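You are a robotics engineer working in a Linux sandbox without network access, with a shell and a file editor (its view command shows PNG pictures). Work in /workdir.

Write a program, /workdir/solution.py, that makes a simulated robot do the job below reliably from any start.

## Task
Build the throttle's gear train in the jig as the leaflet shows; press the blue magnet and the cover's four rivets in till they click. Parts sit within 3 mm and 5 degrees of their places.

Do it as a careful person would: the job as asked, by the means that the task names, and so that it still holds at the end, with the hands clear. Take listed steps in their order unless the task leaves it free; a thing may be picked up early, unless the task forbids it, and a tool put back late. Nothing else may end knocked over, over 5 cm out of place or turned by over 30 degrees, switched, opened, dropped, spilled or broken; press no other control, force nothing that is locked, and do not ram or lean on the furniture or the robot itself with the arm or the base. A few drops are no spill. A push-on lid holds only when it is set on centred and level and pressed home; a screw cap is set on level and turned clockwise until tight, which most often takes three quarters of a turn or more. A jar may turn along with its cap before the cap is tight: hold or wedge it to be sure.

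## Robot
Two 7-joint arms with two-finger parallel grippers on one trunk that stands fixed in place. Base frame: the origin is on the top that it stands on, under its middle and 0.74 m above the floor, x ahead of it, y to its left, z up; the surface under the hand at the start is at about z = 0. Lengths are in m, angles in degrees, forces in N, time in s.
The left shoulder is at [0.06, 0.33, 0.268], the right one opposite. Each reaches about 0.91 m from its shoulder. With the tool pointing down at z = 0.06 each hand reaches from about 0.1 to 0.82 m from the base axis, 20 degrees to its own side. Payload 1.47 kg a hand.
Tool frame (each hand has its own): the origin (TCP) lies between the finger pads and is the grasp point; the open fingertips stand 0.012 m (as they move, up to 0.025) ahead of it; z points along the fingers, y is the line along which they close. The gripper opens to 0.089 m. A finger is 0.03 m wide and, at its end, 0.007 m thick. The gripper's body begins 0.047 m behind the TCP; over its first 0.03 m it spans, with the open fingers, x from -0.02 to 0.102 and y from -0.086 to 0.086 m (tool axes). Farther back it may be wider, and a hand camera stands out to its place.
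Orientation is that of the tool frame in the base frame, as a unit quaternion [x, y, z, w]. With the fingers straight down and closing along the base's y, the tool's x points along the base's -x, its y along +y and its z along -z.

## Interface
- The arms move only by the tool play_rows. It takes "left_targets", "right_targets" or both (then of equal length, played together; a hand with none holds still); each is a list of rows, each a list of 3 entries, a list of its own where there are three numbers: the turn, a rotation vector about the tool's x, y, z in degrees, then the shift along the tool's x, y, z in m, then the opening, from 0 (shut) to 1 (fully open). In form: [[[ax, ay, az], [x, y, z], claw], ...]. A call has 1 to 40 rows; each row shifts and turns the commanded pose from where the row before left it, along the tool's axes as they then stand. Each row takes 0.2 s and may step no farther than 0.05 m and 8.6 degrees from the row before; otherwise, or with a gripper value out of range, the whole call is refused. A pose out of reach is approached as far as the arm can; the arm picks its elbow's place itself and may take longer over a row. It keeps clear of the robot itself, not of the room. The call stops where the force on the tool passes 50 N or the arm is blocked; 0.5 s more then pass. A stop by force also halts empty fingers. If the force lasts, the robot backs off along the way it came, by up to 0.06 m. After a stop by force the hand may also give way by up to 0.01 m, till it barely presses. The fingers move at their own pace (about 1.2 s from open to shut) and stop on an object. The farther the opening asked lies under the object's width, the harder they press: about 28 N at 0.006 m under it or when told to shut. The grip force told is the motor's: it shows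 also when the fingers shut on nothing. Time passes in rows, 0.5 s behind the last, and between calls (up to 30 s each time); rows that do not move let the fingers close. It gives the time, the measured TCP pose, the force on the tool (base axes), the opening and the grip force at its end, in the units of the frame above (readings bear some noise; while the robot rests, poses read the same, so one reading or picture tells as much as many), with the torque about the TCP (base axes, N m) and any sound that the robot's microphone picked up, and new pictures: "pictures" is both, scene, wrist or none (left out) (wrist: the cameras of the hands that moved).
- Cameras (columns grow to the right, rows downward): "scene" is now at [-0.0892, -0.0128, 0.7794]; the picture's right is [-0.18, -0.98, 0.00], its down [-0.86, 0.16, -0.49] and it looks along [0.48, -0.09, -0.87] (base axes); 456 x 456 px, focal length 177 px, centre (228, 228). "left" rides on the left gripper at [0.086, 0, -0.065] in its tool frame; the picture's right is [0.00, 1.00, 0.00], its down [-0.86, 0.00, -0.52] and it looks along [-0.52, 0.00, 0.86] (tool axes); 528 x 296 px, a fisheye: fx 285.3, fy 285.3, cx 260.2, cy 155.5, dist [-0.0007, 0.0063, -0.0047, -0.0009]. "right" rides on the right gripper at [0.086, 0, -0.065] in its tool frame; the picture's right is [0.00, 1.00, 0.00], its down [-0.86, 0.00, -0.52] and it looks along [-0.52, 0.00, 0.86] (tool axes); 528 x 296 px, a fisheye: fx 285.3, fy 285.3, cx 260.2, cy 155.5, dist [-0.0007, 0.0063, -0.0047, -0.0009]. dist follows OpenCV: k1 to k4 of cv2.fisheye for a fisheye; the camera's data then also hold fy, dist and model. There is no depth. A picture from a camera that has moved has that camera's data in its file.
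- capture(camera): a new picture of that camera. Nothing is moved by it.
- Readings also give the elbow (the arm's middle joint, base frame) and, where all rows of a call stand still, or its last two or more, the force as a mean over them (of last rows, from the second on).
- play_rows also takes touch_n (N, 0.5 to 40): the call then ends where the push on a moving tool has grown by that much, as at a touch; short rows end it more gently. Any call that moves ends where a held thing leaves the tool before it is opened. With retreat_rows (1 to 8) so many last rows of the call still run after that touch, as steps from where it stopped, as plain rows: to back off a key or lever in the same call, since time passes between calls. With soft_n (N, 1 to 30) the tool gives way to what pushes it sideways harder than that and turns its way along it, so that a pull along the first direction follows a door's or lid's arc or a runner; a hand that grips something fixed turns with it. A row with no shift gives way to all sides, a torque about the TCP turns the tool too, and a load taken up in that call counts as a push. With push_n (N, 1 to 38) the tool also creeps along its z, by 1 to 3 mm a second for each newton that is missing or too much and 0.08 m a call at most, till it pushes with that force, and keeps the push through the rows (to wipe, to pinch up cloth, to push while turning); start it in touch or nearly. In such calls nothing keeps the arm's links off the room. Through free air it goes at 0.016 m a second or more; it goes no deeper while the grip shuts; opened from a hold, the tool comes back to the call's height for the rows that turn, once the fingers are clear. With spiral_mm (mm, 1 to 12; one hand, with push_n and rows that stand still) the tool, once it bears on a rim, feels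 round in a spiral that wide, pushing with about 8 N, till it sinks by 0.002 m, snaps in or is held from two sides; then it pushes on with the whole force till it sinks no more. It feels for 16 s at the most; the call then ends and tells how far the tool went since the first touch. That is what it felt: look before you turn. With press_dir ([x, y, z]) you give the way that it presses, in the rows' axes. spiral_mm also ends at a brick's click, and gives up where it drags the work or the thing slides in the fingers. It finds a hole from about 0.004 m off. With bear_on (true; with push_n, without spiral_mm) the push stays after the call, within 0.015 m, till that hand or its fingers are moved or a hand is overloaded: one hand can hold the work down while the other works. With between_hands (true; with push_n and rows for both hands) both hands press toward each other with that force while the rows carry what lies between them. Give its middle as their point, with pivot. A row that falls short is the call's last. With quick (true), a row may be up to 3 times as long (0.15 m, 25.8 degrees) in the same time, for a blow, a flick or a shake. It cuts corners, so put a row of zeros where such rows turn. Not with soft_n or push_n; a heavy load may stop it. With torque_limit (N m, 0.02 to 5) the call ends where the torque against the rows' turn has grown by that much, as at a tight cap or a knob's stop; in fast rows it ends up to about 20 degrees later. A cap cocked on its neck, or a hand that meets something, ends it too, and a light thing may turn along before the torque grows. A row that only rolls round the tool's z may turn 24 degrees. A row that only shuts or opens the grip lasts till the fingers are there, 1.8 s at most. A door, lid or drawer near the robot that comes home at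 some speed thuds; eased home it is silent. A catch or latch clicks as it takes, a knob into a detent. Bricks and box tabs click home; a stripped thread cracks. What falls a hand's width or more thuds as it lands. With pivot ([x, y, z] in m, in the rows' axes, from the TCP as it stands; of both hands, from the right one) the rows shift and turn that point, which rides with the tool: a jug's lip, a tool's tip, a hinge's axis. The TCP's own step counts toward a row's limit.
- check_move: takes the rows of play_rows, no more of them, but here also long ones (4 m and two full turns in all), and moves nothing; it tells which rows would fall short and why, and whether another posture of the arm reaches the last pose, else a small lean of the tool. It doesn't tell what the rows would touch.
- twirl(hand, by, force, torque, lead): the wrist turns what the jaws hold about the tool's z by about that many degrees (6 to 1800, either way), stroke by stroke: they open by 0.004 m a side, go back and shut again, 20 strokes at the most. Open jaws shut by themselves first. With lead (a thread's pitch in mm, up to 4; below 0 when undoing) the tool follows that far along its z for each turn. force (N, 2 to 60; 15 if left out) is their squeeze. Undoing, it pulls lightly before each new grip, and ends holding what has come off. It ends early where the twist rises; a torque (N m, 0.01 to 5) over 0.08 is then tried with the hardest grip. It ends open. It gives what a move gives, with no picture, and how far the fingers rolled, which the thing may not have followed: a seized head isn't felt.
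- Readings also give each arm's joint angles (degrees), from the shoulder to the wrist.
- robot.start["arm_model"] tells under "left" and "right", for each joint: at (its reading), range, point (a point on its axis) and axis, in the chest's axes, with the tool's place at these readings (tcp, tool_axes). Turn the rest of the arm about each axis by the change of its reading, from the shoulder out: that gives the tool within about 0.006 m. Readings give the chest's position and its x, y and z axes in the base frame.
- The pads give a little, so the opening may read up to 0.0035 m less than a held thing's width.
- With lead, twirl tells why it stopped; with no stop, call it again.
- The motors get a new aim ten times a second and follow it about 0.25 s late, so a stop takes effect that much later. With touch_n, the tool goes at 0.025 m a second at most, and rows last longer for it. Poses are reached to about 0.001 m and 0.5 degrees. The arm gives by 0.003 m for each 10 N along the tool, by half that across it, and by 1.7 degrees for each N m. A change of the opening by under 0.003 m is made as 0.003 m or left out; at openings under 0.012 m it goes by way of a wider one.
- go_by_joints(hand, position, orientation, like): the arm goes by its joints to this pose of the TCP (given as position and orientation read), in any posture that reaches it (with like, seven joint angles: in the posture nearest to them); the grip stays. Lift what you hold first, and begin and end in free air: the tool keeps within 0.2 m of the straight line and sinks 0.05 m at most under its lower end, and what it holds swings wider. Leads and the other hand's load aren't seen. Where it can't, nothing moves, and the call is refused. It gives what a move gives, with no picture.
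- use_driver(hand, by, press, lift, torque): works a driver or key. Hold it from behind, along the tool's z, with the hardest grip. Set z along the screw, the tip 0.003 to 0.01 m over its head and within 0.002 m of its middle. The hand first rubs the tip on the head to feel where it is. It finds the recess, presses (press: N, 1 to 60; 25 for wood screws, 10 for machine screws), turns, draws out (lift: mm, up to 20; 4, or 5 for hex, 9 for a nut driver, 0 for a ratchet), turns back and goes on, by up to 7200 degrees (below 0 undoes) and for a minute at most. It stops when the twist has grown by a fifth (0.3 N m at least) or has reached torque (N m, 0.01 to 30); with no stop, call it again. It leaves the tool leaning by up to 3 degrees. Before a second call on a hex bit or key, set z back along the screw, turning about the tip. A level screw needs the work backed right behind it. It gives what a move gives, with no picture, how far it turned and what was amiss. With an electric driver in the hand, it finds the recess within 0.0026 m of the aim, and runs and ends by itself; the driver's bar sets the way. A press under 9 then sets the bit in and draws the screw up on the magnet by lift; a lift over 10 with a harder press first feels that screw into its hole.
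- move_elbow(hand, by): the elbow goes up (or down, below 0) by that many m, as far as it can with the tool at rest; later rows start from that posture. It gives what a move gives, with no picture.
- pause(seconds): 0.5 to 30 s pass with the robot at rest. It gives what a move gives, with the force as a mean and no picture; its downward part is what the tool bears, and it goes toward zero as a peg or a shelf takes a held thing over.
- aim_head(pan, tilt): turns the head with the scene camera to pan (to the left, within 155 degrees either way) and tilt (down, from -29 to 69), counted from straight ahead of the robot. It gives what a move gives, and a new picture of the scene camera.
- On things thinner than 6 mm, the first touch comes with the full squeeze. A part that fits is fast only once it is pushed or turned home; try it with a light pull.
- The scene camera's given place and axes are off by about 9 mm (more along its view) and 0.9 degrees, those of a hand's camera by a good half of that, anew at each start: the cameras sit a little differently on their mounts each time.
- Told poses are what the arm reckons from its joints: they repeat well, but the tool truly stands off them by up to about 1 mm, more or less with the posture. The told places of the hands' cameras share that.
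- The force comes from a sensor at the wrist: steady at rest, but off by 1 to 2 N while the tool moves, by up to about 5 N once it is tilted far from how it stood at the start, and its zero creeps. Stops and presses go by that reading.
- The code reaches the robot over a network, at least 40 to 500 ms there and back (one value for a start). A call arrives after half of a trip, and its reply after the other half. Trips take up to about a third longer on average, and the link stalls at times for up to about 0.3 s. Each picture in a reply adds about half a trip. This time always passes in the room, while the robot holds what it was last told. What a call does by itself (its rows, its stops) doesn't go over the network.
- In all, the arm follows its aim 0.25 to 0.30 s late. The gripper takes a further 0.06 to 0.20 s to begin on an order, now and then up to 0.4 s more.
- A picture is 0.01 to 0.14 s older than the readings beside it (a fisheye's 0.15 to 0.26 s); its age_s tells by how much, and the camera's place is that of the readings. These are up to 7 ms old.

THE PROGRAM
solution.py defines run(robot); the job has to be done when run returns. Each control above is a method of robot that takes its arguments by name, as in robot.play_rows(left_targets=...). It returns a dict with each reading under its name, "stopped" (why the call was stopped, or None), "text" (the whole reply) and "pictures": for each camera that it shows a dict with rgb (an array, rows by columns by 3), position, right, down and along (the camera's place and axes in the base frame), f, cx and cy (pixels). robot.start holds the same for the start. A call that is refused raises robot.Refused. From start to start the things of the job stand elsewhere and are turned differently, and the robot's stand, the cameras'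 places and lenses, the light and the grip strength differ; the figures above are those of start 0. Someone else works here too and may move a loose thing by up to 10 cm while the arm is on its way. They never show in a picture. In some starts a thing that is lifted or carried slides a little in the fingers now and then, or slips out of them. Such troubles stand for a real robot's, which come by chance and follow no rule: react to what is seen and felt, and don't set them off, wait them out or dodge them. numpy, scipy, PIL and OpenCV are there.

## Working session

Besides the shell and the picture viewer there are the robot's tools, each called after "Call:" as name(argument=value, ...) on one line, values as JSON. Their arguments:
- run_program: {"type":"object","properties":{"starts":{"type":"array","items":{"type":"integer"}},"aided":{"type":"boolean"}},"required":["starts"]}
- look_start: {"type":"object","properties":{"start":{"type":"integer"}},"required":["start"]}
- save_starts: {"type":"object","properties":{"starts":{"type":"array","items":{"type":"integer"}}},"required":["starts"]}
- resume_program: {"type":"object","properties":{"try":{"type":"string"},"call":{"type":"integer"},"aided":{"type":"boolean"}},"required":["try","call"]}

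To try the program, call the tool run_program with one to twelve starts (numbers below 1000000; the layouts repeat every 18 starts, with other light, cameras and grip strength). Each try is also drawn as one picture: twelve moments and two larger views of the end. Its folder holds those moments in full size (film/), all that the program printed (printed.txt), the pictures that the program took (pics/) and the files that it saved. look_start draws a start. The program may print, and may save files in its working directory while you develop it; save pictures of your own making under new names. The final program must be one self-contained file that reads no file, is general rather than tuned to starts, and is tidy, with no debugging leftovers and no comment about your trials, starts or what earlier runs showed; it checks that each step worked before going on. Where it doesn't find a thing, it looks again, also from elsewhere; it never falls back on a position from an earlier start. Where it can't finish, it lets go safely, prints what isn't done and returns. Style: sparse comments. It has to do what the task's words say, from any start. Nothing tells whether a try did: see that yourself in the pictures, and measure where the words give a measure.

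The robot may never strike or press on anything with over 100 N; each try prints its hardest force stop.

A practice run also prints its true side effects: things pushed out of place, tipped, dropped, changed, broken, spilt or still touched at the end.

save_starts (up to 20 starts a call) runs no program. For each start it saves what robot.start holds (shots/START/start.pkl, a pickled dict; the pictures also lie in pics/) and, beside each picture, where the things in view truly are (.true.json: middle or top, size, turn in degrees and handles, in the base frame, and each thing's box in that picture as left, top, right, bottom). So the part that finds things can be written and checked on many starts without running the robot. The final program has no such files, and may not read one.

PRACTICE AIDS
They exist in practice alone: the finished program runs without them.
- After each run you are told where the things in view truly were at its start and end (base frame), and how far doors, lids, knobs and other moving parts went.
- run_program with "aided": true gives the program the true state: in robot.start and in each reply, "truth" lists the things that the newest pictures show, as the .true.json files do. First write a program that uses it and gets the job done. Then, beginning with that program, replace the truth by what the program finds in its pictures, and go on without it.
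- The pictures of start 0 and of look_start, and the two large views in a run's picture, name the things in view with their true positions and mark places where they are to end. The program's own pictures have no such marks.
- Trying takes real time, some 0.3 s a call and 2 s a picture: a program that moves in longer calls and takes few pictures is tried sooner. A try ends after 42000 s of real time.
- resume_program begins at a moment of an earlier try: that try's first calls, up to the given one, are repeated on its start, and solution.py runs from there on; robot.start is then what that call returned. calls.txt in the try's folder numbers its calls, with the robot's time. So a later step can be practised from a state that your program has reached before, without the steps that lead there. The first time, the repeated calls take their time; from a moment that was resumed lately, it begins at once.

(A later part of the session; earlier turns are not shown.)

```bash
cd /workdir && cat src/e_vision.py src/f_survey.py
```

```text
# ---------------------------------------------------------------- seeing the parts

def ramp(x, middle, span):
    return np.clip(0.5 + (x - middle) / span, 0, 1).astype(np.float32)


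def shades(view):
    """For each colour of the job, how much each pixel shows it; the mat sets the white balance."""
    if view.shades is None:
        r, g, b = view.rgb.astype(np.float32).transpose(2, 0, 1)
        mat = (b > 1.3 * r) & (g > 1.1 * r) & (b > g) & (b < 1.7 * g) & (g > 25)
        gain = [48, 76, 96] / np.median(view.rgb[mat], 0) if mat.mean() > 0.03 else 1
        colour = cv2.GaussianBlur((view.rgb * gain).astype(np.float32), (0, 0), 0.6)
        r, g, b = colour.transpose(2, 0, 1)
        warmth = (r - b) / (r + b + 20)
        core = cv2.GaussianBlur(colour * np.maximum(r - b, 0.1)[..., None] ** 2, (0, 0), 1.3)
        hue = (core[..., 1] - core[..., 2]) / np.maximum(core[..., 0] - core[..., 2], 1e-6)
        neutral = ramp(warmth, -0.15, 0.16) * (1 - ramp(warmth, 0.15, 0.15))
        view.shades = {
            'red': ramp(warmth, 0.25, 0.4) * (hue < 0.13),
            'orange': ramp(warmth, 0.3, 0.4) * ramp(r, 60, 40) * (hue >= 0.13) * (hue < 0.54),
            'brass': ramp((r + g - 2 * b) / (r + g + 2 * b + 60), 0.11, 0.12) * ramp(b, 115, -30) * (hue >= 0.54),
            'blue': ramp((b - 1.2 * g - 0.3 * r) / (b + 25), 0.1, 0.22),
            'white': ramp(np.minimum(r, b), 105, 70) * neutral,
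            'ivory': ramp(warmth, -0.1, 0.14) * ramp(warmth, 0.17, -0.1) * ramp(g, 40, 24),
            'grey': neutral * ramp(g, 40, 24),
            'black': ramp(75 - b - 1.5 * np.abs(b - r), 5, 36),
            'mat': 1 - ramp(warmth, -0.13, 0.14),
        }
    return view.shades


def fill(image, uv, value, scale=1):
    corners = np.rint(((np.clip(uv, -3000, 3000) + 0.5) * scale - 0.5) * 16).astype(np.int32)
    cv2.fillConvexPoly(image, cv2.convexHull(corners), value, cv2.LINE_8, 4)


def silhouette(view, prisms, grow=0.0):
    """The pixels that the prisms cover."""
    mask = np.zeros(view.grey.shape, np.uint8)
    around = np.round(ring((0, 0, 0), 1, 16)[1], 9)
    for frame, size in prisms:
        rim = np.sign(around) * size[:3] + around * (size[3] + grow)
        points = frame @ np.vstack([rim + UP * f * (size[2] + grow) for f in np.linspace(-1, 1, 5)])
        ahead = unit(points - view.eye) @ view.told.axis > 0.05
        if ahead.sum() > 2:
            fill(mask, view.project(points[ahead]), 1)
    return mask > 0


def finger_mask(view):
    near = silhouette(view, placed(view.tool, finger_prisms(view.width)), 3 * MM)
    dark = cv2.dilate((shades(view)['black'] > 0.5).astype(np.uint8), np.ones((3, 3))) > 0
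    return near & dark


class Sighting:
    """The piece of a picture around a part, to be compared with drawings of that part."""

    def __init__(self, cell, view, part, pose, margin=8 * MM):
        self.view, self.part = view, part
        outline = pose @ part.outline()
        uv = view.project(outline)
        self.pixel = norm(outline.mean(0) - view.eye) / view.focal[0]
        self.low = np.clip(uv.min(0) - margin / self.pixel - 3, 0, view.size - 4).astype(int)
        high = np.clip(uv.max(0) + margin / self.pixel + 4, self.low + 4, view.size).astype(int)
        box = np.s_[self.low[1]:high[1], self.low[0]:high[0]]
        self.seen = np.dstack([shades(view)[colour][box] for colour in part.colours])
        probes, middle = 0.85 * outline + 0.15 * outline.mean(0), unit(outline.mean(0) - view.eye)

        def nearby(solids):
            return [(frame, size) for frame, size in solids
                    if norm(np.cross(frame.p - view.eye, middle)) < norm(size[:3]) + size[3] + 0.12]

        front = [solid for solid in nearby(cell.solids([part])) if hidden([solid], view.eye, probes[::3]).any()]
        covered = silhouette(view, front, MM)[box]
        if covered.any():
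            near = outline[~hidden(placed(pose, part.shape), view.eye, outline)]
            pixels = np.argwhere(covered)[:, ::-1] + self.low
            depth = np.linalg.norm(near - view.eye, axis=1)[cKDTree(view.project(near)).query(pixels)[1]]
            grown = [(frame, size + mm(0, 0, 1, 1)) for frame, size in front]
            covered[covered] = hidden(grown, view.eye, view.eye + view.rays(pixels) * (depth[:, None] - 3 * MM))
        weight = 1.0 - (covered | finger_mask(view)[box])
        coloured = [other for other in cell.parts if not set(other.colours) & set(PLAIN)]
        behind = silhouette(view, nearby(cell.solids([part] + coloured)), 1.5 * MM)[box]
        behind |= view.rays(np.mgrid[box][::-1].transpose(1, 2, 0))[..., 2] > -0.3
        self.weight = np.dstack([weight * (1 - 0.8 * behind * (colour in PLAIN)) for colour in part.colours])
        self.weight = self.weight.astype(np.float32)
        self.scale = 4 if weight.size < 6000 else 3 if weight.size < 20000 else 2
        drawn = self.draw(pose).max(2)
        self.share = float(view.inside(uv).mean() * (self.weight[..., 0] * drawn).sum() / (drawn.sum() + 1e-6))

    def draw(self, pose):
        h, w, n = self.seen.shape
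        image = np.zeros((h * self.scale, w * self.scale, n), np.uint8)
        faces = self.part.faces(pose.inv() @ self.view.eye, pose.R[2])
        uv = self.view.project(pose @ np.vstack([face[0] for face in faces])) - self.low
        for (_, colour, amount), corners in zip(faces, np.split(uv, np.cumsum([len(face[0]) for face in faces]))):
            if colour == 'through':
                ends = [cv2.convexHull(end.astype(np.float32)) for end in np.split(corners, 2)]
                area, corners = cv2.intersectConvexConvex(*ends)
                if area <= 0:
                    continue
            fill(image, corners.reshape(-1, 2), [255 * amount * (c == colour) for c in self.part.colours], self.scale)
        return cv2.resize(image, (w, h), interpolation=cv2.INTER_AREA).reshape(h, w, n) / np.float32(255)

    def residual(self, pose, blur):
        stride = max(1, int(blur * 1.3))
        return cv2.GaussianBlur((self.draw(pose) - self.seen) * self.weight, (0, 0), blur)[::stride, ::stride].ravel()

    def likeness(self, pose):
        """Overlap and total of drawing and picture near the part."""
        drawn = cv2.GaussianBlur(self.draw(pose), (0, 0), 0.8).reshape(self.seen.shape)
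        border = int(3 * MM / self.pixel) + 1
        near = cv2.dilate((drawn.max(2) > 0.1).astype(np.uint8), np.ones((3, 3)), iterations=border)
        w = self.weight ** 2 * near[..., None]
        return np.array([2 * (w * drawn * self.seen).sum(), (w * (drawn ** 2 + self.seen ** 2)).sum() + 4])

    def slide(self, pose, reach):
        """The pose shifted along the bench to where it matches best, and that match."""
        drawn, w = self.draw(pose), self.weight ** 2
        k = int(reach / self.pixel) + 1

        def correlate(a, b):
            return cv2.matchTemplate(cv2.copyMakeBorder(a, k, k, k, k, cv2.BORDER_CONSTANT), b, cv2.TM_CCORR)

        score = 2 * correlate(w * self.seen, drawn) - correlate(w, drawn ** 2)
        row, column = np.unravel_index(score.argmax(), score.shape)
        middle = pose @ self.part.middle
        shift = self.view.on_level(self.view.project(middle) + [column - k, row - k], middle[2]) - middle
        return float(score.max()), pose.moved(shift)


def likeness(sightings, pose):
    overlap, total = sum(s.likeness(pose) for s in sightings)
    return overlap / total


def fit(sightings, vary, spreads, blurs=(2.0, 0.9)):
    """The best pose of the family vary(x), where x is in mm or degrees and expected within spreads."""
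    x, prior = np.zeros(len(spreads)), 1 / np.array(spreads, float)
    for blur in blurs:
        def residual(x):
            pose = vary(x)
            return np.concatenate([s.residual(pose, blur) for s in sightings] + [x * prior])

        r = residual(x)
        for _ in range(7):
            J = np.stack([(residual(x + d) - residual(x - d)) / 0.8 for d in 0.4 * np.eye(len(x))], 1)
            step = np.linalg.solve(J.T @ J, -J.T @ r)
            trials = [(residual(x + f * step), x + f * step) for f in (2.2, 1, 0.4)]
            better, moved = min(trials, key=lambda trial: trial[0] @ trial[0])
            if better @ better >= r @ r:
                break
            r, x, change = better, moved, np.abs(moved - x).max()
            if change < 0.05 * blur:
                break
    return vary(x)


def nudged(part, pose, x, y, yaw=0.0, tilt=0.0, lift=0.0):
    """The pose shifted, turned and tipped about the part's middle, at the same height over the bench."""
    across = np.cross(UP, pose.axis) if abs(pose.axis[2]) < 0.999 else pose.R[:, 1]
    new = pose.turned(turn(UP, yaw) @ turn(across, tilt), pose @ part.middle)
    return new.moved(mm(x, y, lift) + UP * (part.lowest(pose) - part.lowest(new)))


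def shifted(part, pose, x):
    return pose.turned(Rot.from_rotvec(x[3:], degrees=True).as_matrix(), pose @ part.middle).moved(x[:3] * MM)


def locate(cell, part, views, spot, reach=0.012, floor=0.0):
    """Fits the part to the pictures near a spot; gives the likeness and the pose."""
    guesses = [pose.moved((spot - pose @ part.middle) * [1, 1, 0] + UP * floor) for pose in part.rests()]
    sightings = [Sighting(cell, view, part, guesses[0], reach + 0.5 * norm(part.middle)) for view in views]
    first = max(sightings, key=lambda s: s.share / s.pixel)
    if first.share < 0.1:
        return 0.0, guesses[0]
    eyes = [view.eye - spot for view, s in zip(views, sightings) if s.share > 0.3]
    stereo = any(angle(a, b) > 18 for a in eyes for b in eyes)
    starts = []
    for _, pose in sorted((first.slide(pose, reach) for pose in guesses), key=lambda pair: -pair[0]):
        alike = [p for p in starts if abs(p.axis[2] - pose.axis[2]) < 0.01]
        if len(alike) < 2 and all(p.angle_to(pose) > 60 for p in alike):
            starts.append(pose)
    rests = [fit(sightings, lambda x: nudged(part, pose, *x), [30, 30, 60], (2.0,)) for pose in starts]
    rests.sort(key=lambda pose: (1 - likeness(sightings, pose)) * (0.75 if part.usual(pose) else 1))
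    sightings = [Sighting(cell, view, part, rests[0]) for view in views]
    best = fit(sightings, lambda x: nudged(part, rests[0], *x), [30, 30, 60], (0.9,))
    score = likeness(sightings, best)
    if score < 0.4 or not stereo:
        return score, best
    plain = part.usual(best) and not floor
    bar = (1 - score) * (0.65 if plain else 1 if floor else 0.8)
    others = [pose for k, pose in enumerate(rests) if k < 4 or part.usual(pose)]
    for pose in rests[:1] if plain and score > 0.96 or not part.profile else others:
        free = fit(sightings, lambda x: shifted(part, pose, x), [30] * 6)
        odd = part.lowest(free) > 2.5 * MM or angle(free.axis, best.axis) > 7
        if part.profile and angle(free.axis, UP) < 8:
            upright = free.turned(swing(free.axis, UP), free @ part.middle)
            upright = fit(sightings, lambda x: upright.moved(x * MM), [30] * 3, (0.9,))
            free = max((upright, 0.75), (free, 1), key=lambda pair: (likeness(sightings, pair[0]) - 1) * pair[1])[0]
        miss = (1 - likeness(sightings, free)) * (0.75 if part.usual(free) and not plain else 1)
        if odd and part.lowest(free) > -2 * MM and miss < bar:
            best, bar = free, miss
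    return likeness(sightings, best), best
# ---------------------------------------------------------------- finding the parts

SURVEY = [(-130, 290), (90, 330), (100, 60), (-140, -20), (70, -270), (-130, -280)]
WIDER = [(-20, 450), (-20, -450), (-250, 130), (-250, -130), (150, -100), (-20, 170), (-20, -130),
         (220, 400), (220, -400), (-250, 450), (-250, -450)]
# The colour that gives a part away, the height of that patch and its area, in mm.
SIGNS = {'motor': ('brass', 58, 110), 'axle': ('grey', 3, 200), 'spring': ('brass', 6, 350),
         'gear': ('orange', 8, 2400), 'magnet': ('blue', 7, 250), 'idler': ('white', 16, 1200),
         'cover': ('black', 35, 7500), 'rivet': ('red', 7, 240)}


def find_leaflet(cell):
    """The leaflet's stand, by its lower edge and its corners against the mat."""
    maps = [(view, (1 - 2 * shades(view)['mat']) * ~finger_mask(view) * ~silhouette(view, cell.fixtures['jig']))
            for view in cell.views]
    terms = []
    for length in (0.012, 0.06, 0.13):
        for ys, weight in ((range(-200, 201, 10), 1), ([-205, -195, 195, 205], 0.5), ([-230, -220, 220, 230], -0.5)):
            terms.append((maps, LEAFLET_SLOPE @ np.array([[0, y * MM, length] for y in ys]), weight))
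    terms.append((maps, mm(*[(x, y, 0) for x in (-100, -108) for y in range(-200, 201, 10)]), -1.5))
    return match(terms, cell.jig @ flat(0.28, 0), (0.12, 0.25), 0.005, range(-24, 25, 2))


def on_bench(cell, point):
    x, y, _ = (cell.jig.inv() @ point) / MM
    return BENCH[0] < x < BENCH[1] and BENCH[2] < y < BENCH[3] and point[0] > -0.03


def patches(cell, view, part):
    """Where the part's colour shows and no known thing accounts for it."""
    colour, height, area = SIGNS[part.name]
    mask = shades(view)[colour] > (0.3 if colour == 'brass' else 0.5)
    kin = [p for other in cell.parts if other.pose is not None and other is not part
           and (colour in other.colours or colour in PLAIN) for p in other.prisms()]
    if colour in PLAIN:
        kin += MAST + cell.bases() + cell.fixtures['jig'] + cell.fixtures['racks'] + cell.fixtures['leaflet']
    mask &= ~silhouette(view, kin, 3 * MM) & ~finger_mask(view)
    joined = cv2.dilate(mask.astype(np.uint8), np.ones((3, 3)), iterations=2 * (colour == 'brass'))
    n, labels, _, centres = cv2.connectedComponentsWithStats(joined)
    sizes, out = np.bincount(labels[mask], minlength=n), []
    supports = cell.supports()
    for size, uv in zip(sizes[1:], centres[1:]):
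        if size <= 5:
            continue
        ray = view.on_level(uv, np.arange(130, -1, -2)[:, None] * MM)
        floors = [0.0] + list(ray[distance(supports, ray) < 0, 2][:1])
        for floor in floors:
            point = view.on_level(uv, floor + height * MM)
            ratio = size * (norm(point - view.eye) / view.focal[0] / MM) ** 2 / area
            if 0.15 < ratio < 3 and angle(view.eye - point, UP) < 58 and on_bench(cell, point):
                if not hidden(cell.fixtures['leaflet'], view.eye, point[None])[0]:
                    out.append((point, min(ratio, 1 / ratio)))
    return out


def best_views(cell, views, spot, part, count=3):
    """The nearest pictures that show the spot well."""
    around, ranked = ring(spot, 0.01, 6)[0], []
    for view in views:
        if view.inside(view.project(spot), 12):
            seen = cell.sight(view, around, view.width, [part]).mean()
            if seen > 0.3:
                ranked.append((norm(view.eye - spot) * (2 - seen) * (1 + angle(view.eye - spot, UP) / 90), view))
    return [view for _, view in sorted(ranked, key=lambda pair: pair[0])[:count]]


def search(cell, part, views):
    """The part's best match in pictures already taken, as (likeness, pose)."""
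    groups = []
    for view in views:
        for point, weight in patches(cell, view, part):
            group = next((g for g in groups if norm(g[0] - point) < 0.015 + 0.3 * norm(part.middle)), None)
            if group is None:
                groups.append([point, weight])
            else:
                group[:] = (group[0] * group[1] + point * weight) / (group[1] + weight), group[1] + weight
    found = []
    for spot, _ in sorted(groups, key=lambda g: -g[1])[:5]:
        good = best_views(cell, views, spot, part)
        if good:
            floor = max(0.0, round(spot[2] - SIGNS[part.name][1] * MM, 3))
            score, pose = locate(cell, part, good, spot, 0.012 + 0.6 * norm(part.middle), floor)
            found.append((score - 0.25 * sum(norm(pose @ part.middle - p) < 0.02 for p in part.decoys), pose))
            if found[-1][0] > 0.85:
                break
    return max(found, key=lambda pair: pair[0], default=(0, None))


def search_all(cell):
    for part in cell.parts:
        if part.missing:
            score, pose = search(cell, part, cell.views)
            if score > 0.55:
                part.pose = pose


def review(cell, view):
    """Follows a loose part that has been shoved, and forgets the place of one that is gone."""
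    for part in cell.parts:
        if part.pose is None or part.fitted or part.racked:
            continue
        middle, reach = part.pose @ part.middle, np.abs(part.outline()[:, 0]).max()
        if norm(middle - view.eye) < 0.45 and angle(view.eye - middle, UP) < 55:
            sighting = Sighting(cell, view, part, part.pose, reach + 3 * MM)
            if sighting.share > 0.6 and view.inside(view.project(middle), 20):
                pose = sighting.slide(part.pose, reach)[1]
                score = likeness([sighting], pose)
                if score < 0.35:
                    print(f'the {part.name} is no longer where it was')
                    part.lose(middle)
                elif score > 0.7 and norm(pose.p - part.pose.p) > 8 * MM:
                    note('shoved', part.name, round(score, 2), np.round((pose.p - part.pose.p) / MM), versus(cell, part, pose))
                    part.pose = pose


def seek(cell, spots, wanted):
    """Looks at one spot after the other till the wanted parts are found."""
    for spot in spots:
        if not any(part.missing for part in wanted):
            break
        try:
            review(cell, cell.look_at(spot, 0.38, (0, 15, 30), avoid=[view.eye for view in cell.views]))
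        except Trouble:
            continue
        search_all(cell)
    for part in wanted:
        part.sought = True


def find_lost(cell, needed):
    """Looks once for each part that has gone missing, and again for the one that is needed now."""
    needed.sought = False
    for part in cell.parts:
        if part.missing and not part.sought:
            near = [part.last_seen * [1, 1, 0] + mm(x, y, 0) for x, y in ((0, 0), (0, 0), (-90, 0), (90, 0))
                    if part.last_seen is not None]
            cell.views = []
            seek(cell, near + [cell.jig @ mm(x, y, 0) for x, y in SURVEY + WIDER], [part])
    if needed.missing:
        needed.decoys = ()
        raise Trouble(f'the {needed.name} is nowhere to be seen')


def survey(cell):
    cell.fixtures['racks'] = placed(cell.jig, HOLDER + RACK)
    round_parts = ['gear', 'idler', 'magnet', 'spring', 'motor', 'axle'] + 4 * ['rivet']
    cell.parts = [Cover()] + [Part(name) for name in round_parts]
    axle = cell.part('axle')
    axle.pose, axle.racked = cell.jig @ Pose(AXLE_STAND), True
    for spots in (SURVEY, WIDER):
        for x, y in spots:
            try:
                cell.look_at(cell.jig @ mm(x, y, 0), 0.41, (0, 15))
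            except Trouble as trouble:
                print('survey:', trouble)
        score, leaflet = find_leaflet(cell)
        if score > 4:
            break
    else:
        raise Trouble('the leaflet was not found')
    cell.fixtures['leaflet'] = placed(leaflet, LEAFLET)
    search_all(cell)
    seek(cell, [cell.jig @ mm(x, y, 0) for x, y in WIDER + SURVEY], cell.parts)
    cell.unseen = []
```

```bash
cd /workdir && cat src/g_grips.py src/i_job.py
```

```text
# ---------------------------------------------------------------- choosing a grip

# Sections of a part's profile that the fingers may hold, with a cost for each.
HOLDS = {'motor': {2: 0}, 'axle': {0: 0}, 'spring': {0: 0}, 'gear': {1: 0, 0: 6}, 'magnet': {0: 0},
         'idler': {2: 0, 1: 6, 0: 6}, 'rivet': {1: 0, 0: 6}}
# Tilts at which a part may be put down to be taken anew, the best first.
LAYS = {'motor': (0, 90), 'axle': (90,), 'spring': (0,), 'gear': (0, 25, 45), 'magnet': (0, 90),
        'idler': (0, 42, 60, 75), 'rivet': (90,), 'cover': (0,)}
SPINS = range(0, 360, 15)
HOVER = 0.045


class Grip:
    """The tool's pose in the part's frame, and the turns about the part's axis at which to try it."""

    def __init__(self, tool, width, cost, spins):
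        self.tool, self.width, self.cost, self.spins = tool, width, cost, spins
        self.name = (round(width / MM), round(angle(tool.axis, -UP) / 15))


def levelled(pose):
    """The same pose of a round part, spun so that its y is level."""
    y = unit(np.cross(UP, pose.axis)) if abs(pose.axis[2]) < 0.9999 else pose.R[:, 1]
    return Pose(pose.p, np.array([np.cross(y, pose.axis), y, pose.axis]).T)


def side_grip(part, section, pitch, pose):
    """The best place for the pads on a section, clear of the part's wider sections and the bench."""
    z0, z1, radius, _ = part.profile[section]
    R, width = tool_axes(0, pitch), 2 * radius * MM
    depths, brim = ((4, 7), 0.3) if radius > 5 else ((1.4, 4, 7), 0.8)
    z, across, depth = (v.ravel() for v in np.meshgrid(np.arange(z0 + 1, z1, 0.5), np.arange(-13, 13.1), depths))
    tips = (np.outer(z, UP) - np.outer(across, R[:, 0]) + np.outer(depth, R[:, 2]))
    line = np.outer(np.arange(z0 + 0.25, z1, 0.5), UP)
    touch = []
    for error in np.array([-1, 1]) * (0.5 + 0.8 * abs(pose.axis[2])):
        on_pad = (line + [error, 0, 0] - tips[:, None]) @ R
        inside = (np.abs(on_pad[..., 0]) < 14.5) & (on_pad[..., 2] < -brim) & (on_pad[..., 2] > -30)
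        touch.append(0.5 * inside.sum(1))
    touch = np.minimum(*touch)
    edge = np.array([(x, y * radius, -back) for x in np.linspace(-15, 15, 11) for y in (-1, 1) for back in (0, 8, 20)])
    points = (tips[:, None] + edge @ R.T) * MM
    broader = [solid for solid, other in zip(part.shape, part.profile) if other[2] > radius + 1]
    room = np.minimum(distance(broader, points), (pose @ points)[..., 2]).min(1)
    want = min(z1 - z0 - 1, 21 if part.name == 'axle' and abs(pose.axis[2]) > 0.9 else 9)
    score = np.minimum(touch, want) + 0.12 * points[..., 2].min(1) / MM - 0.02 * np.abs(across)
    score += 0.6 * np.minimum(room / MM, 2)
    score[(room < 0.9 * MM) | (touch < min(0.45 * want, 4))] = -np.inf
    best = score.argmax()
    if np.isfinite(score[best]):
        return Pose(tips[best] * MM - R[:, 2] * tip_reach(width), R), width, 4 * max(0, 1 - touch[best] / want)


def rough_grips(part, lying):
    """Grips askew across the whole of a lying part, which are good enough to move it."""
    points, out = lying @ part.outline(), []
    for yaw in heading(lying.axis) + np.array([-130, -110, -90, -70, -50, 50, 70, 90, 110, 130]):
        ahead, closing = turn(UP, yaw).T[:2]
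        across = points @ closing
        ends = np.array([points[np.abs(across - end) < 0.3 * MM].mean(0) for end in (across.min(), across.max())])
        width, middle = np.ptp(across), ends.mean(0)
        skew = angle(ends[1] - ends[0], closing)
        for pitch in range(-60, 46, 15) if skew < 27 and width < 0.075 else ():
            R = tool_axes(yaw, pitch)
            height = max(part.lowest(lying) + 1.7 * MM, middle[2] - 9 * MM) + 15 * MM * abs(R[2, 0])
            tips = middle + UP * (height - middle[2]) + np.outer(np.arange(-20, 21) * MM, ahead)
            on_pad = (ends - tips[:, None]) @ R
            margin = np.minimum(15 * MM - np.abs(on_pad[..., 0]), -on_pad[..., 2]).min(1)
            good = np.flatnonzero(margin > min(3 * MM, margin.max() - 0.1 * MM))
            for k in {good[0], good[-1]} if margin.max() > 1.4 * MM else ():
                tool = lying.inv() @ Pose(tips[k] - R[:, 2] * tip_reach(width), R)
                out.append(Grip(tool, width, 12 + (pitch / 50) ** 2 + skew / 10 - margin[k] / (3 * MM), [0]))
    return out


def grips(part, lying):
    """The ways to hold the part when it lies like that, the best first."""
    out = []
    if not part.profile:
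        for yaw, width, cost in ((0, 34, 0.7), (90, 19, 0), (180, 34, 0.7), (270, 19, 0)):
            for pitch in (0, -15, 15, -30, 30):
                R = tool_axes(yaw, pitch)
                tool = Pose(mm(0, PLUG_Y, 51.5 + abs(pitch) / 4) - R[:, 2] * tip_reach(width * MM), R)
                out.append(Grip(tool, width * MM, cost + abs(pitch) / 9, [0]))
        return sorted(out, key=lambda grip: grip.cost)
    upright = abs(lying.axis[2]) > 0.985
    for section, cost in HOLDS[part.name].items():
        for pitch in range(-165, 181, 15):
            for side in (0,) if upright else (0, 180):
                pose = lying @ flat(0, 0, side)
                slant = angle(pose.R @ tool_axes(0, pitch)[:, 2], -UP)
                found = side_grip(part, section, pitch, pose) if slant < 78 else None
                if found:
                    spins = SPINS if upright else [side + k for k in (0, -10, 10, -20, 20, -45, 45, -70, 70)]
                    awkward = (slant / 50) ** 2 + (min(abs(pitch), 90) / 50) ** 2 + 1.2 * (pitch != 0)
                    out.append(Grip(*found[:2], cost + found[2] + awkward, spins))
    if abs(lying.axis[2]) < 0.45:
        out += rough_grips(part, lying)
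    return sorted(out, key=lambda grip: grip.cost)


def wider(width, margin):
    return min(max(width + 2 * margin * MM, 0.013), FULL_OPEN)


class Station:
    """A tool pose with the arm, the way and the posture from which to come down to it."""

    def __init__(self, cost, index, arm, tool, way, posture, opening):
        self.cost, self.index, self.arm, self.tool = cost, index, arm, tool
        self.way, self.posture, self.opening = way, posture, opening


def stations(cell, part, tools, costs, width, openings, rise, arms, aslant=False, least=MM):
    """For each arm the best of these tool poses that it can come down to, from above or along the fingers."""
    tries = [(k, UP) for k, tool in enumerate(tools) if tool.axis[2] < 0.05]
    tries += [(k, unit(0.2 * UP - tools[k].axis)) for k, _ in tries if aslant and tools[k].axis[2] > -0.94]
    options = []
    for n, opening in enumerate(openings):
        room = np.full(len(tries), 0.02)
        for f, size in ((0, opening), (0, width + MM), (0.3, opening), (0.6, opening), (1, opening)):
            free = np.flatnonzero(room > least)
            if len(free):
                poses = [tools[tries[i][0]].moved(tries[i][1] * f * rise) for i in free]
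                room[free] = np.minimum(room[free], cell.hand_room(poses, size, [part]))
        for (k, way), gap in zip(tries, room):
            if gap > least:
                tight = 0.6 * n + 3 * max(0, 1 - gap / (5 * MM)) ** 2
                slanted = 4 * (tools[k].axis[2] > -0.2) + 0.5 * (way is not UP)
                options.append((costs[k] + tight + slanted, k, way, opening))
        tries = [option for option, gap in zip(tries, room) if gap < 3 * MM]
    best = []
    for arm in arms if options else ():
        ranked = cell.ranked(arm, [tools[option[1]] for option in options], [option[0] for option in options])[:16]
        if ranked:
            hovers = [tools[options[i][1]].moved(options[i][2] * rise) for _, i, _ in ranked]
            high, strain = arm.chain.solve(hovers, [q for _, _, q in ranked], 16)
            room = cell.arm_room(arm, high, cell.parking(cell.other(arm)))
            total = np.where(room > 0, [cost for cost, _, _ in ranked] + 0.3 * strain, np.inf)
            if np.isfinite(total.min()):
                _, k, way, opening = options[ranked[total.argmin()][1]]
                best.append(Station(total.min(), k, arm, tools[k], way, high[total.argmin()], opening))
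    return sorted(best, key=lambda station: station.cost)


def put_stations(cell, part, tool, width, targets, rise, arms, least=MM):
    return stations(cell, part, [pose @ tool for pose, _ in targets], [cost for _, cost in targets],
                    width, [wider(width, 2.5)], rise, arms, least=least)


class Plan:
    def __init__(self, cost, grip, source, spin, pick):
        self.cost, self.grip, self.source, self.spin, self.pick = cost, grip, source, spin, pick


def plan_move(cell, part, sources, targets, rise, most=np.inf):
    """The best arm and grip to bring the part from a source to a target; both are (pose, cost)."""
    best = None
    for grip in grips(part, sources[0][0]):
        if grip.cost > min(best.cost - 0.8 if best else np.inf, most):
            break
        options = [(pose, spin, cost) for pose, cost in sources for spin in grip.spins[:max(1, 24 // len(sources))]]
        tools = [pose @ flat(0, 0, spin) @ grip.tool for pose, spin, _ in options]
        costs = [cost + 8 * tool.R[2, 1] ** 2 + (tool.R[2, 0] < -0.3) * 0.4
                 for tool, (_, _, cost) in zip(tools, options)]
        picks = {pick.arm: pick for pick in stations(
            cell, part, tools, costs, grip.width, [wider(grip.width, 6), wider(grip.width, 2.5)], HOVER,
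            cell.arms.values(), aslant=len(sources) == 1 and not part.racked)}
        for put in put_stations(cell, part, grip.tool, grip.width, targets, rise, picks) if picks else ():
            pick = picks[put.arm]
            cost = grip.cost + pick.cost + put.cost + 2 * part.failures.count((put.arm.hand, grip.name))
            if best is None or cost < best.cost:
                best = Plan(cost, grip, *options[pick.index][:2], pick)
    return best


def free_spots(cell, part, count):
    """Spots of the bench with room for the part, with costs that favour much room and the middle."""
    spots = plane_grid(flat(0.33, 0, 0, 0.005), 0.18, 0.45, 0.03).reshape(-1, 3)
    spots = spots[[on_bench(cell, spot) for spot in spots]]
    room = np.minimum(*[distance(cell.solids([part]) + cell.bases(), spots + UP * z, reach=0.2) for z in (0, 0.06)])
    room -= np.linalg.norm(part.outline() - part.middle, axis=1).max()
    costs = 3 * np.maximum(0, 1 - room / 0.07) ** 2 + 100 * (room < 0.012) + (spots[:, 1] / 0.3) ** 2
    costs += (np.maximum(0, 0.22 - spots[:, 0]) / 0.08) ** 2
    out = []
    while len(out) < count and costs.min() < 100:
        out.append((spots[costs.argmin()], costs.min()))
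        costs = costs + 100 * (np.linalg.norm(spots - out[-1][0], axis=1) < 0.07)
    return out


def on_spot(part, R, spot):
    pose = Pose(R=R)
    return pose.moved((spot - pose @ part.middle) * [1, 1, 0] - UP * part.lowest(pose))


def free_places(cell, part, tilt):
    turns = [levelled(Pose(R=turn(UP, yaw) @ turn([0, 1, 0], tilt))).R for yaw in range(0, 360, 30)]
    return [(on_spot(part, R, spot), cost) for spot, cost in free_spots(cell, part, 7) for R in turns]
# ---------------------------------------------------------------- the job

ORDER = ['motor', 'axle', 'spring', 'gear', 'magnet', 'idler', 'cover'] + 4 * ['rivet']
WIDE = ('idler', 'gear', 'cover')


def spun(part, pose):
    return [(pose @ flat(0, 0, spin), 0) for spin in (SPINS if part.profile else [0])]


def lying_over(cell, part):
    """The loose parts that would be swept along if this one were lifted."""
    sweep = np.vstack([part.pose @ (f * part.outline()) + UP * z for f in (1, 0.7) for z in (0.004, 0.01, 0.02)])
    return [other for other in cell.parts if other is not part and not other.fitted and other.pose is not None
            and (other.pose @ other.middle)[2] > (part.pose @ part.middle)[2] + 2 * MM
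            and distance(other.prisms(), sweep).min() < 0]


def covered(cell, part):
    middle = part.pose @ part.middle
    return any(hidden(other.prisms(), middle + UP, middle[None])[0] for other in lying_over(cell, part))


def plan_relay(cell, part, bar):
    """A move to a free spot of the bench from where the part is easier to fit than the bar: (plan, targets)."""
    for tilt in LAYS[part.name]:
        places = free_places(cell, part, tilt)
        for _ in range(3):
            onward = places and plan_move(cell, part, places, *seats(cell, part, cell.jig), most=5.9)
            if not onward or onward.cost > bar:
                break
            targets = spun(part, onward.source) + [(pose, 3) for pose, _ in spun(part, onward.source.moved(UP * 0.009))]
            plan = plan_move(cell, part, [(part.pose, 0)], targets, HOVER)
            if plan:
                return plan, targets
            places = [place for place in places if norm((place[0].p - onward.source.p)[:2]) > 0.04]
        targets = [(pose @ flat(0, 0, spin), cost) for pose, cost in free_places(cell, part, tilt) for spin in (0, 180)]
        plan = np.isinf(bar) and targets and plan_move(cell, part, [(part.pose, 0)], targets, HOVER)
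        if plan:
            return plan, targets


def lay_anew(cell, part, bar=np.inf):
    found = plan_relay(cell, part, bar)
    if found:
        plan, targets = found
        note('relay', part.name, plan.pick.arm.hand, plan.grip.name, round(plan.cost, 1), len(targets), np.round(targets[0][0].p, 2), round(angle(targets[0][0].axis, UP)))
        take(cell, part, plan)
        lay(cell, plan.pick.arm, targets)
        part.relaid += 1
    return bool(found)


def uncover(cell, part):
    """Moves one of the wide parts under which a missing part may lie."""
    wide = [other for other in cell.parts if other.name in WIDE and other.pose is not None
            and not other.fitted and not other.relaid]
    near = part.last_seen
    for other in sorted(wide, key=lambda other: WIDE.index(other.name) if near is None else norm(other.pose.p - near)):
        inspect(cell, other)
        spot = other.pose @ other.middle
        if lay_anew(cell, other):
            part.lose(spot)
            return True
    return False


def fetch(cell, part):
    """Takes the part in a grip that suits its seat, or does a step toward that; gives the arm that holds it."""
    if part.missing and part.sought and uncover(cell, part):
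        return None
    if part.missing or not covered(cell, part):
        inspect(cell, part)
    blockers = lying_over(cell, part)
    if not blockers:
        plan = plan_move(cell, part, [(part.pose, 0)], *seats(cell, part, cell.jig), most=5.9)
        cost = plan.cost if plan else np.inf
        if cost > 8.5 + 3 * part.relaid and lay_anew(cell, part, cost - 2.5):
            return None
        if plan:
            note('plan', plan.pick.arm.hand, plan.grip.name, round(plan.cost, 1), np.round(plan.grip.tool.p / MM, 1), round(plan.pick.opening / MM), np.round(plan.pick.way, 1))
            take(cell, part, plan)
            return plan.pick.arm
        if roll_clear(cell, part):
            return None
        blockers = [other for other in cell.parts if other is not part and not other.fitted and not other.missing
                    and distance(other.prisms(), part.pose @ part.outline()).min() < 0.045]
    for other in blockers:
        inspect(cell, other)
        if lay_anew(cell, other):
            return None
    raise Trouble(f'no grip was found for the {part.name}')


def recover(cell, wanted=None):
    """Brings the hands clear after a trouble, and gives up a part that has left the fingers."""
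    for arm in cell.arms.values():
        arm.aim = arm.pose
        if arm.held and not holds(arm):
            part, arm.held = arm.held, None
            last = arm.pose @ part.grasp
            part.lose(last @ part.middle)
            for seat, _ in seats(cell, part, arm.jig)[0] if part is wanted else ():
                if norm((seat.p - last.p)[:2]) < 6 * MM:
                    set_in(arm, part, arm.jig, arm.jig.inv() @ seat)
            arm.grip(min(FULL_OPEN, arm.width + 0.012))
        if arm.held or cell.hand_room([arm.pose], arm.width)[0] < 0.02:
            lift(cell, arm, straight=arm.held is not None)


def empty_hands(cell):
    """Puts what is held down on a free spot, as near to a handy tilt as the grip allows."""
    for arm in cell.arms.values():
        part = arm.held
        if part:
            turns = [tool_axes(yaw, pitch) @ part.grasp.R for yaw in range(0, 360, 45) for pitch in range(-75, 76, 15)]
            costs = [min(5 * k + abs(angle(R[:, 2], UP) - tilt) / 2 for k, tilt in enumerate(LAYS[part.name]))
                     for R in turns]
            lay(cell, arm, [(on_spot(part, R, spot).moved(UP * rise), cost + more + 800 * rise)
                            for spot, cost in free_spots(cell, part, 4)
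                            for R, more in zip(turns, costs) for rise in (0, 0.009)])


def fit_part(cell, name):
    part, troubled = cell.part(name), False
    for _ in range(20):
        try:
            if troubled:
                recover(cell, part)
                empty_hands(cell)
            troubled = False
            save_state(cell, name)
            if not part.fitted:
                arm = fetch(cell, part)
                if arm:
                    insert(cell, arm)
            if part.fitted:
                return press(cell, part)
        except Trouble as trouble:
            print(f'{name}: {trouble}')
            troubled = True
    raise Trouble(f'the {name} could not be fitted')


def prepare(cell):
    locate_station(cell)
    for arm in cell.arms.values():
        for left in (2, 1, 0):
            try:
                calibrate_hand(cell, arm)
                break
            except Trouble as trouble:
                print(f'{arm.hand} hand: {trouble}')
                if not left:
                    raise
                recover(cell)
    survey(cell)


def withdraw(cell):
    """Puts down what is still held and takes both hands out of the way."""
    steps = [recover, empty_hands] + [lambda cell, arm=arm: cell.park(arm) for arm in cell.arms.values()]
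    for step in 2 * steps if cell.jig else ():
        try:
            step(cell)
        except Trouble as trouble:
            print('withdrawing:', trouble)


def run(robot):
    cell, to_do = Cell(robot), list(ORDER)
    try:
        prepare(cell)
        while to_do:
            fit_part(cell, to_do[0])
            to_do.pop(0)
        print('The gear train is built; the magnet and all four rivets clicked.')
    except Trouble as trouble:
        print(f'Stopped, as {trouble}. Not fitted: {", ".join(to_do)}.')
    finally:
        withdraw(cell)
```

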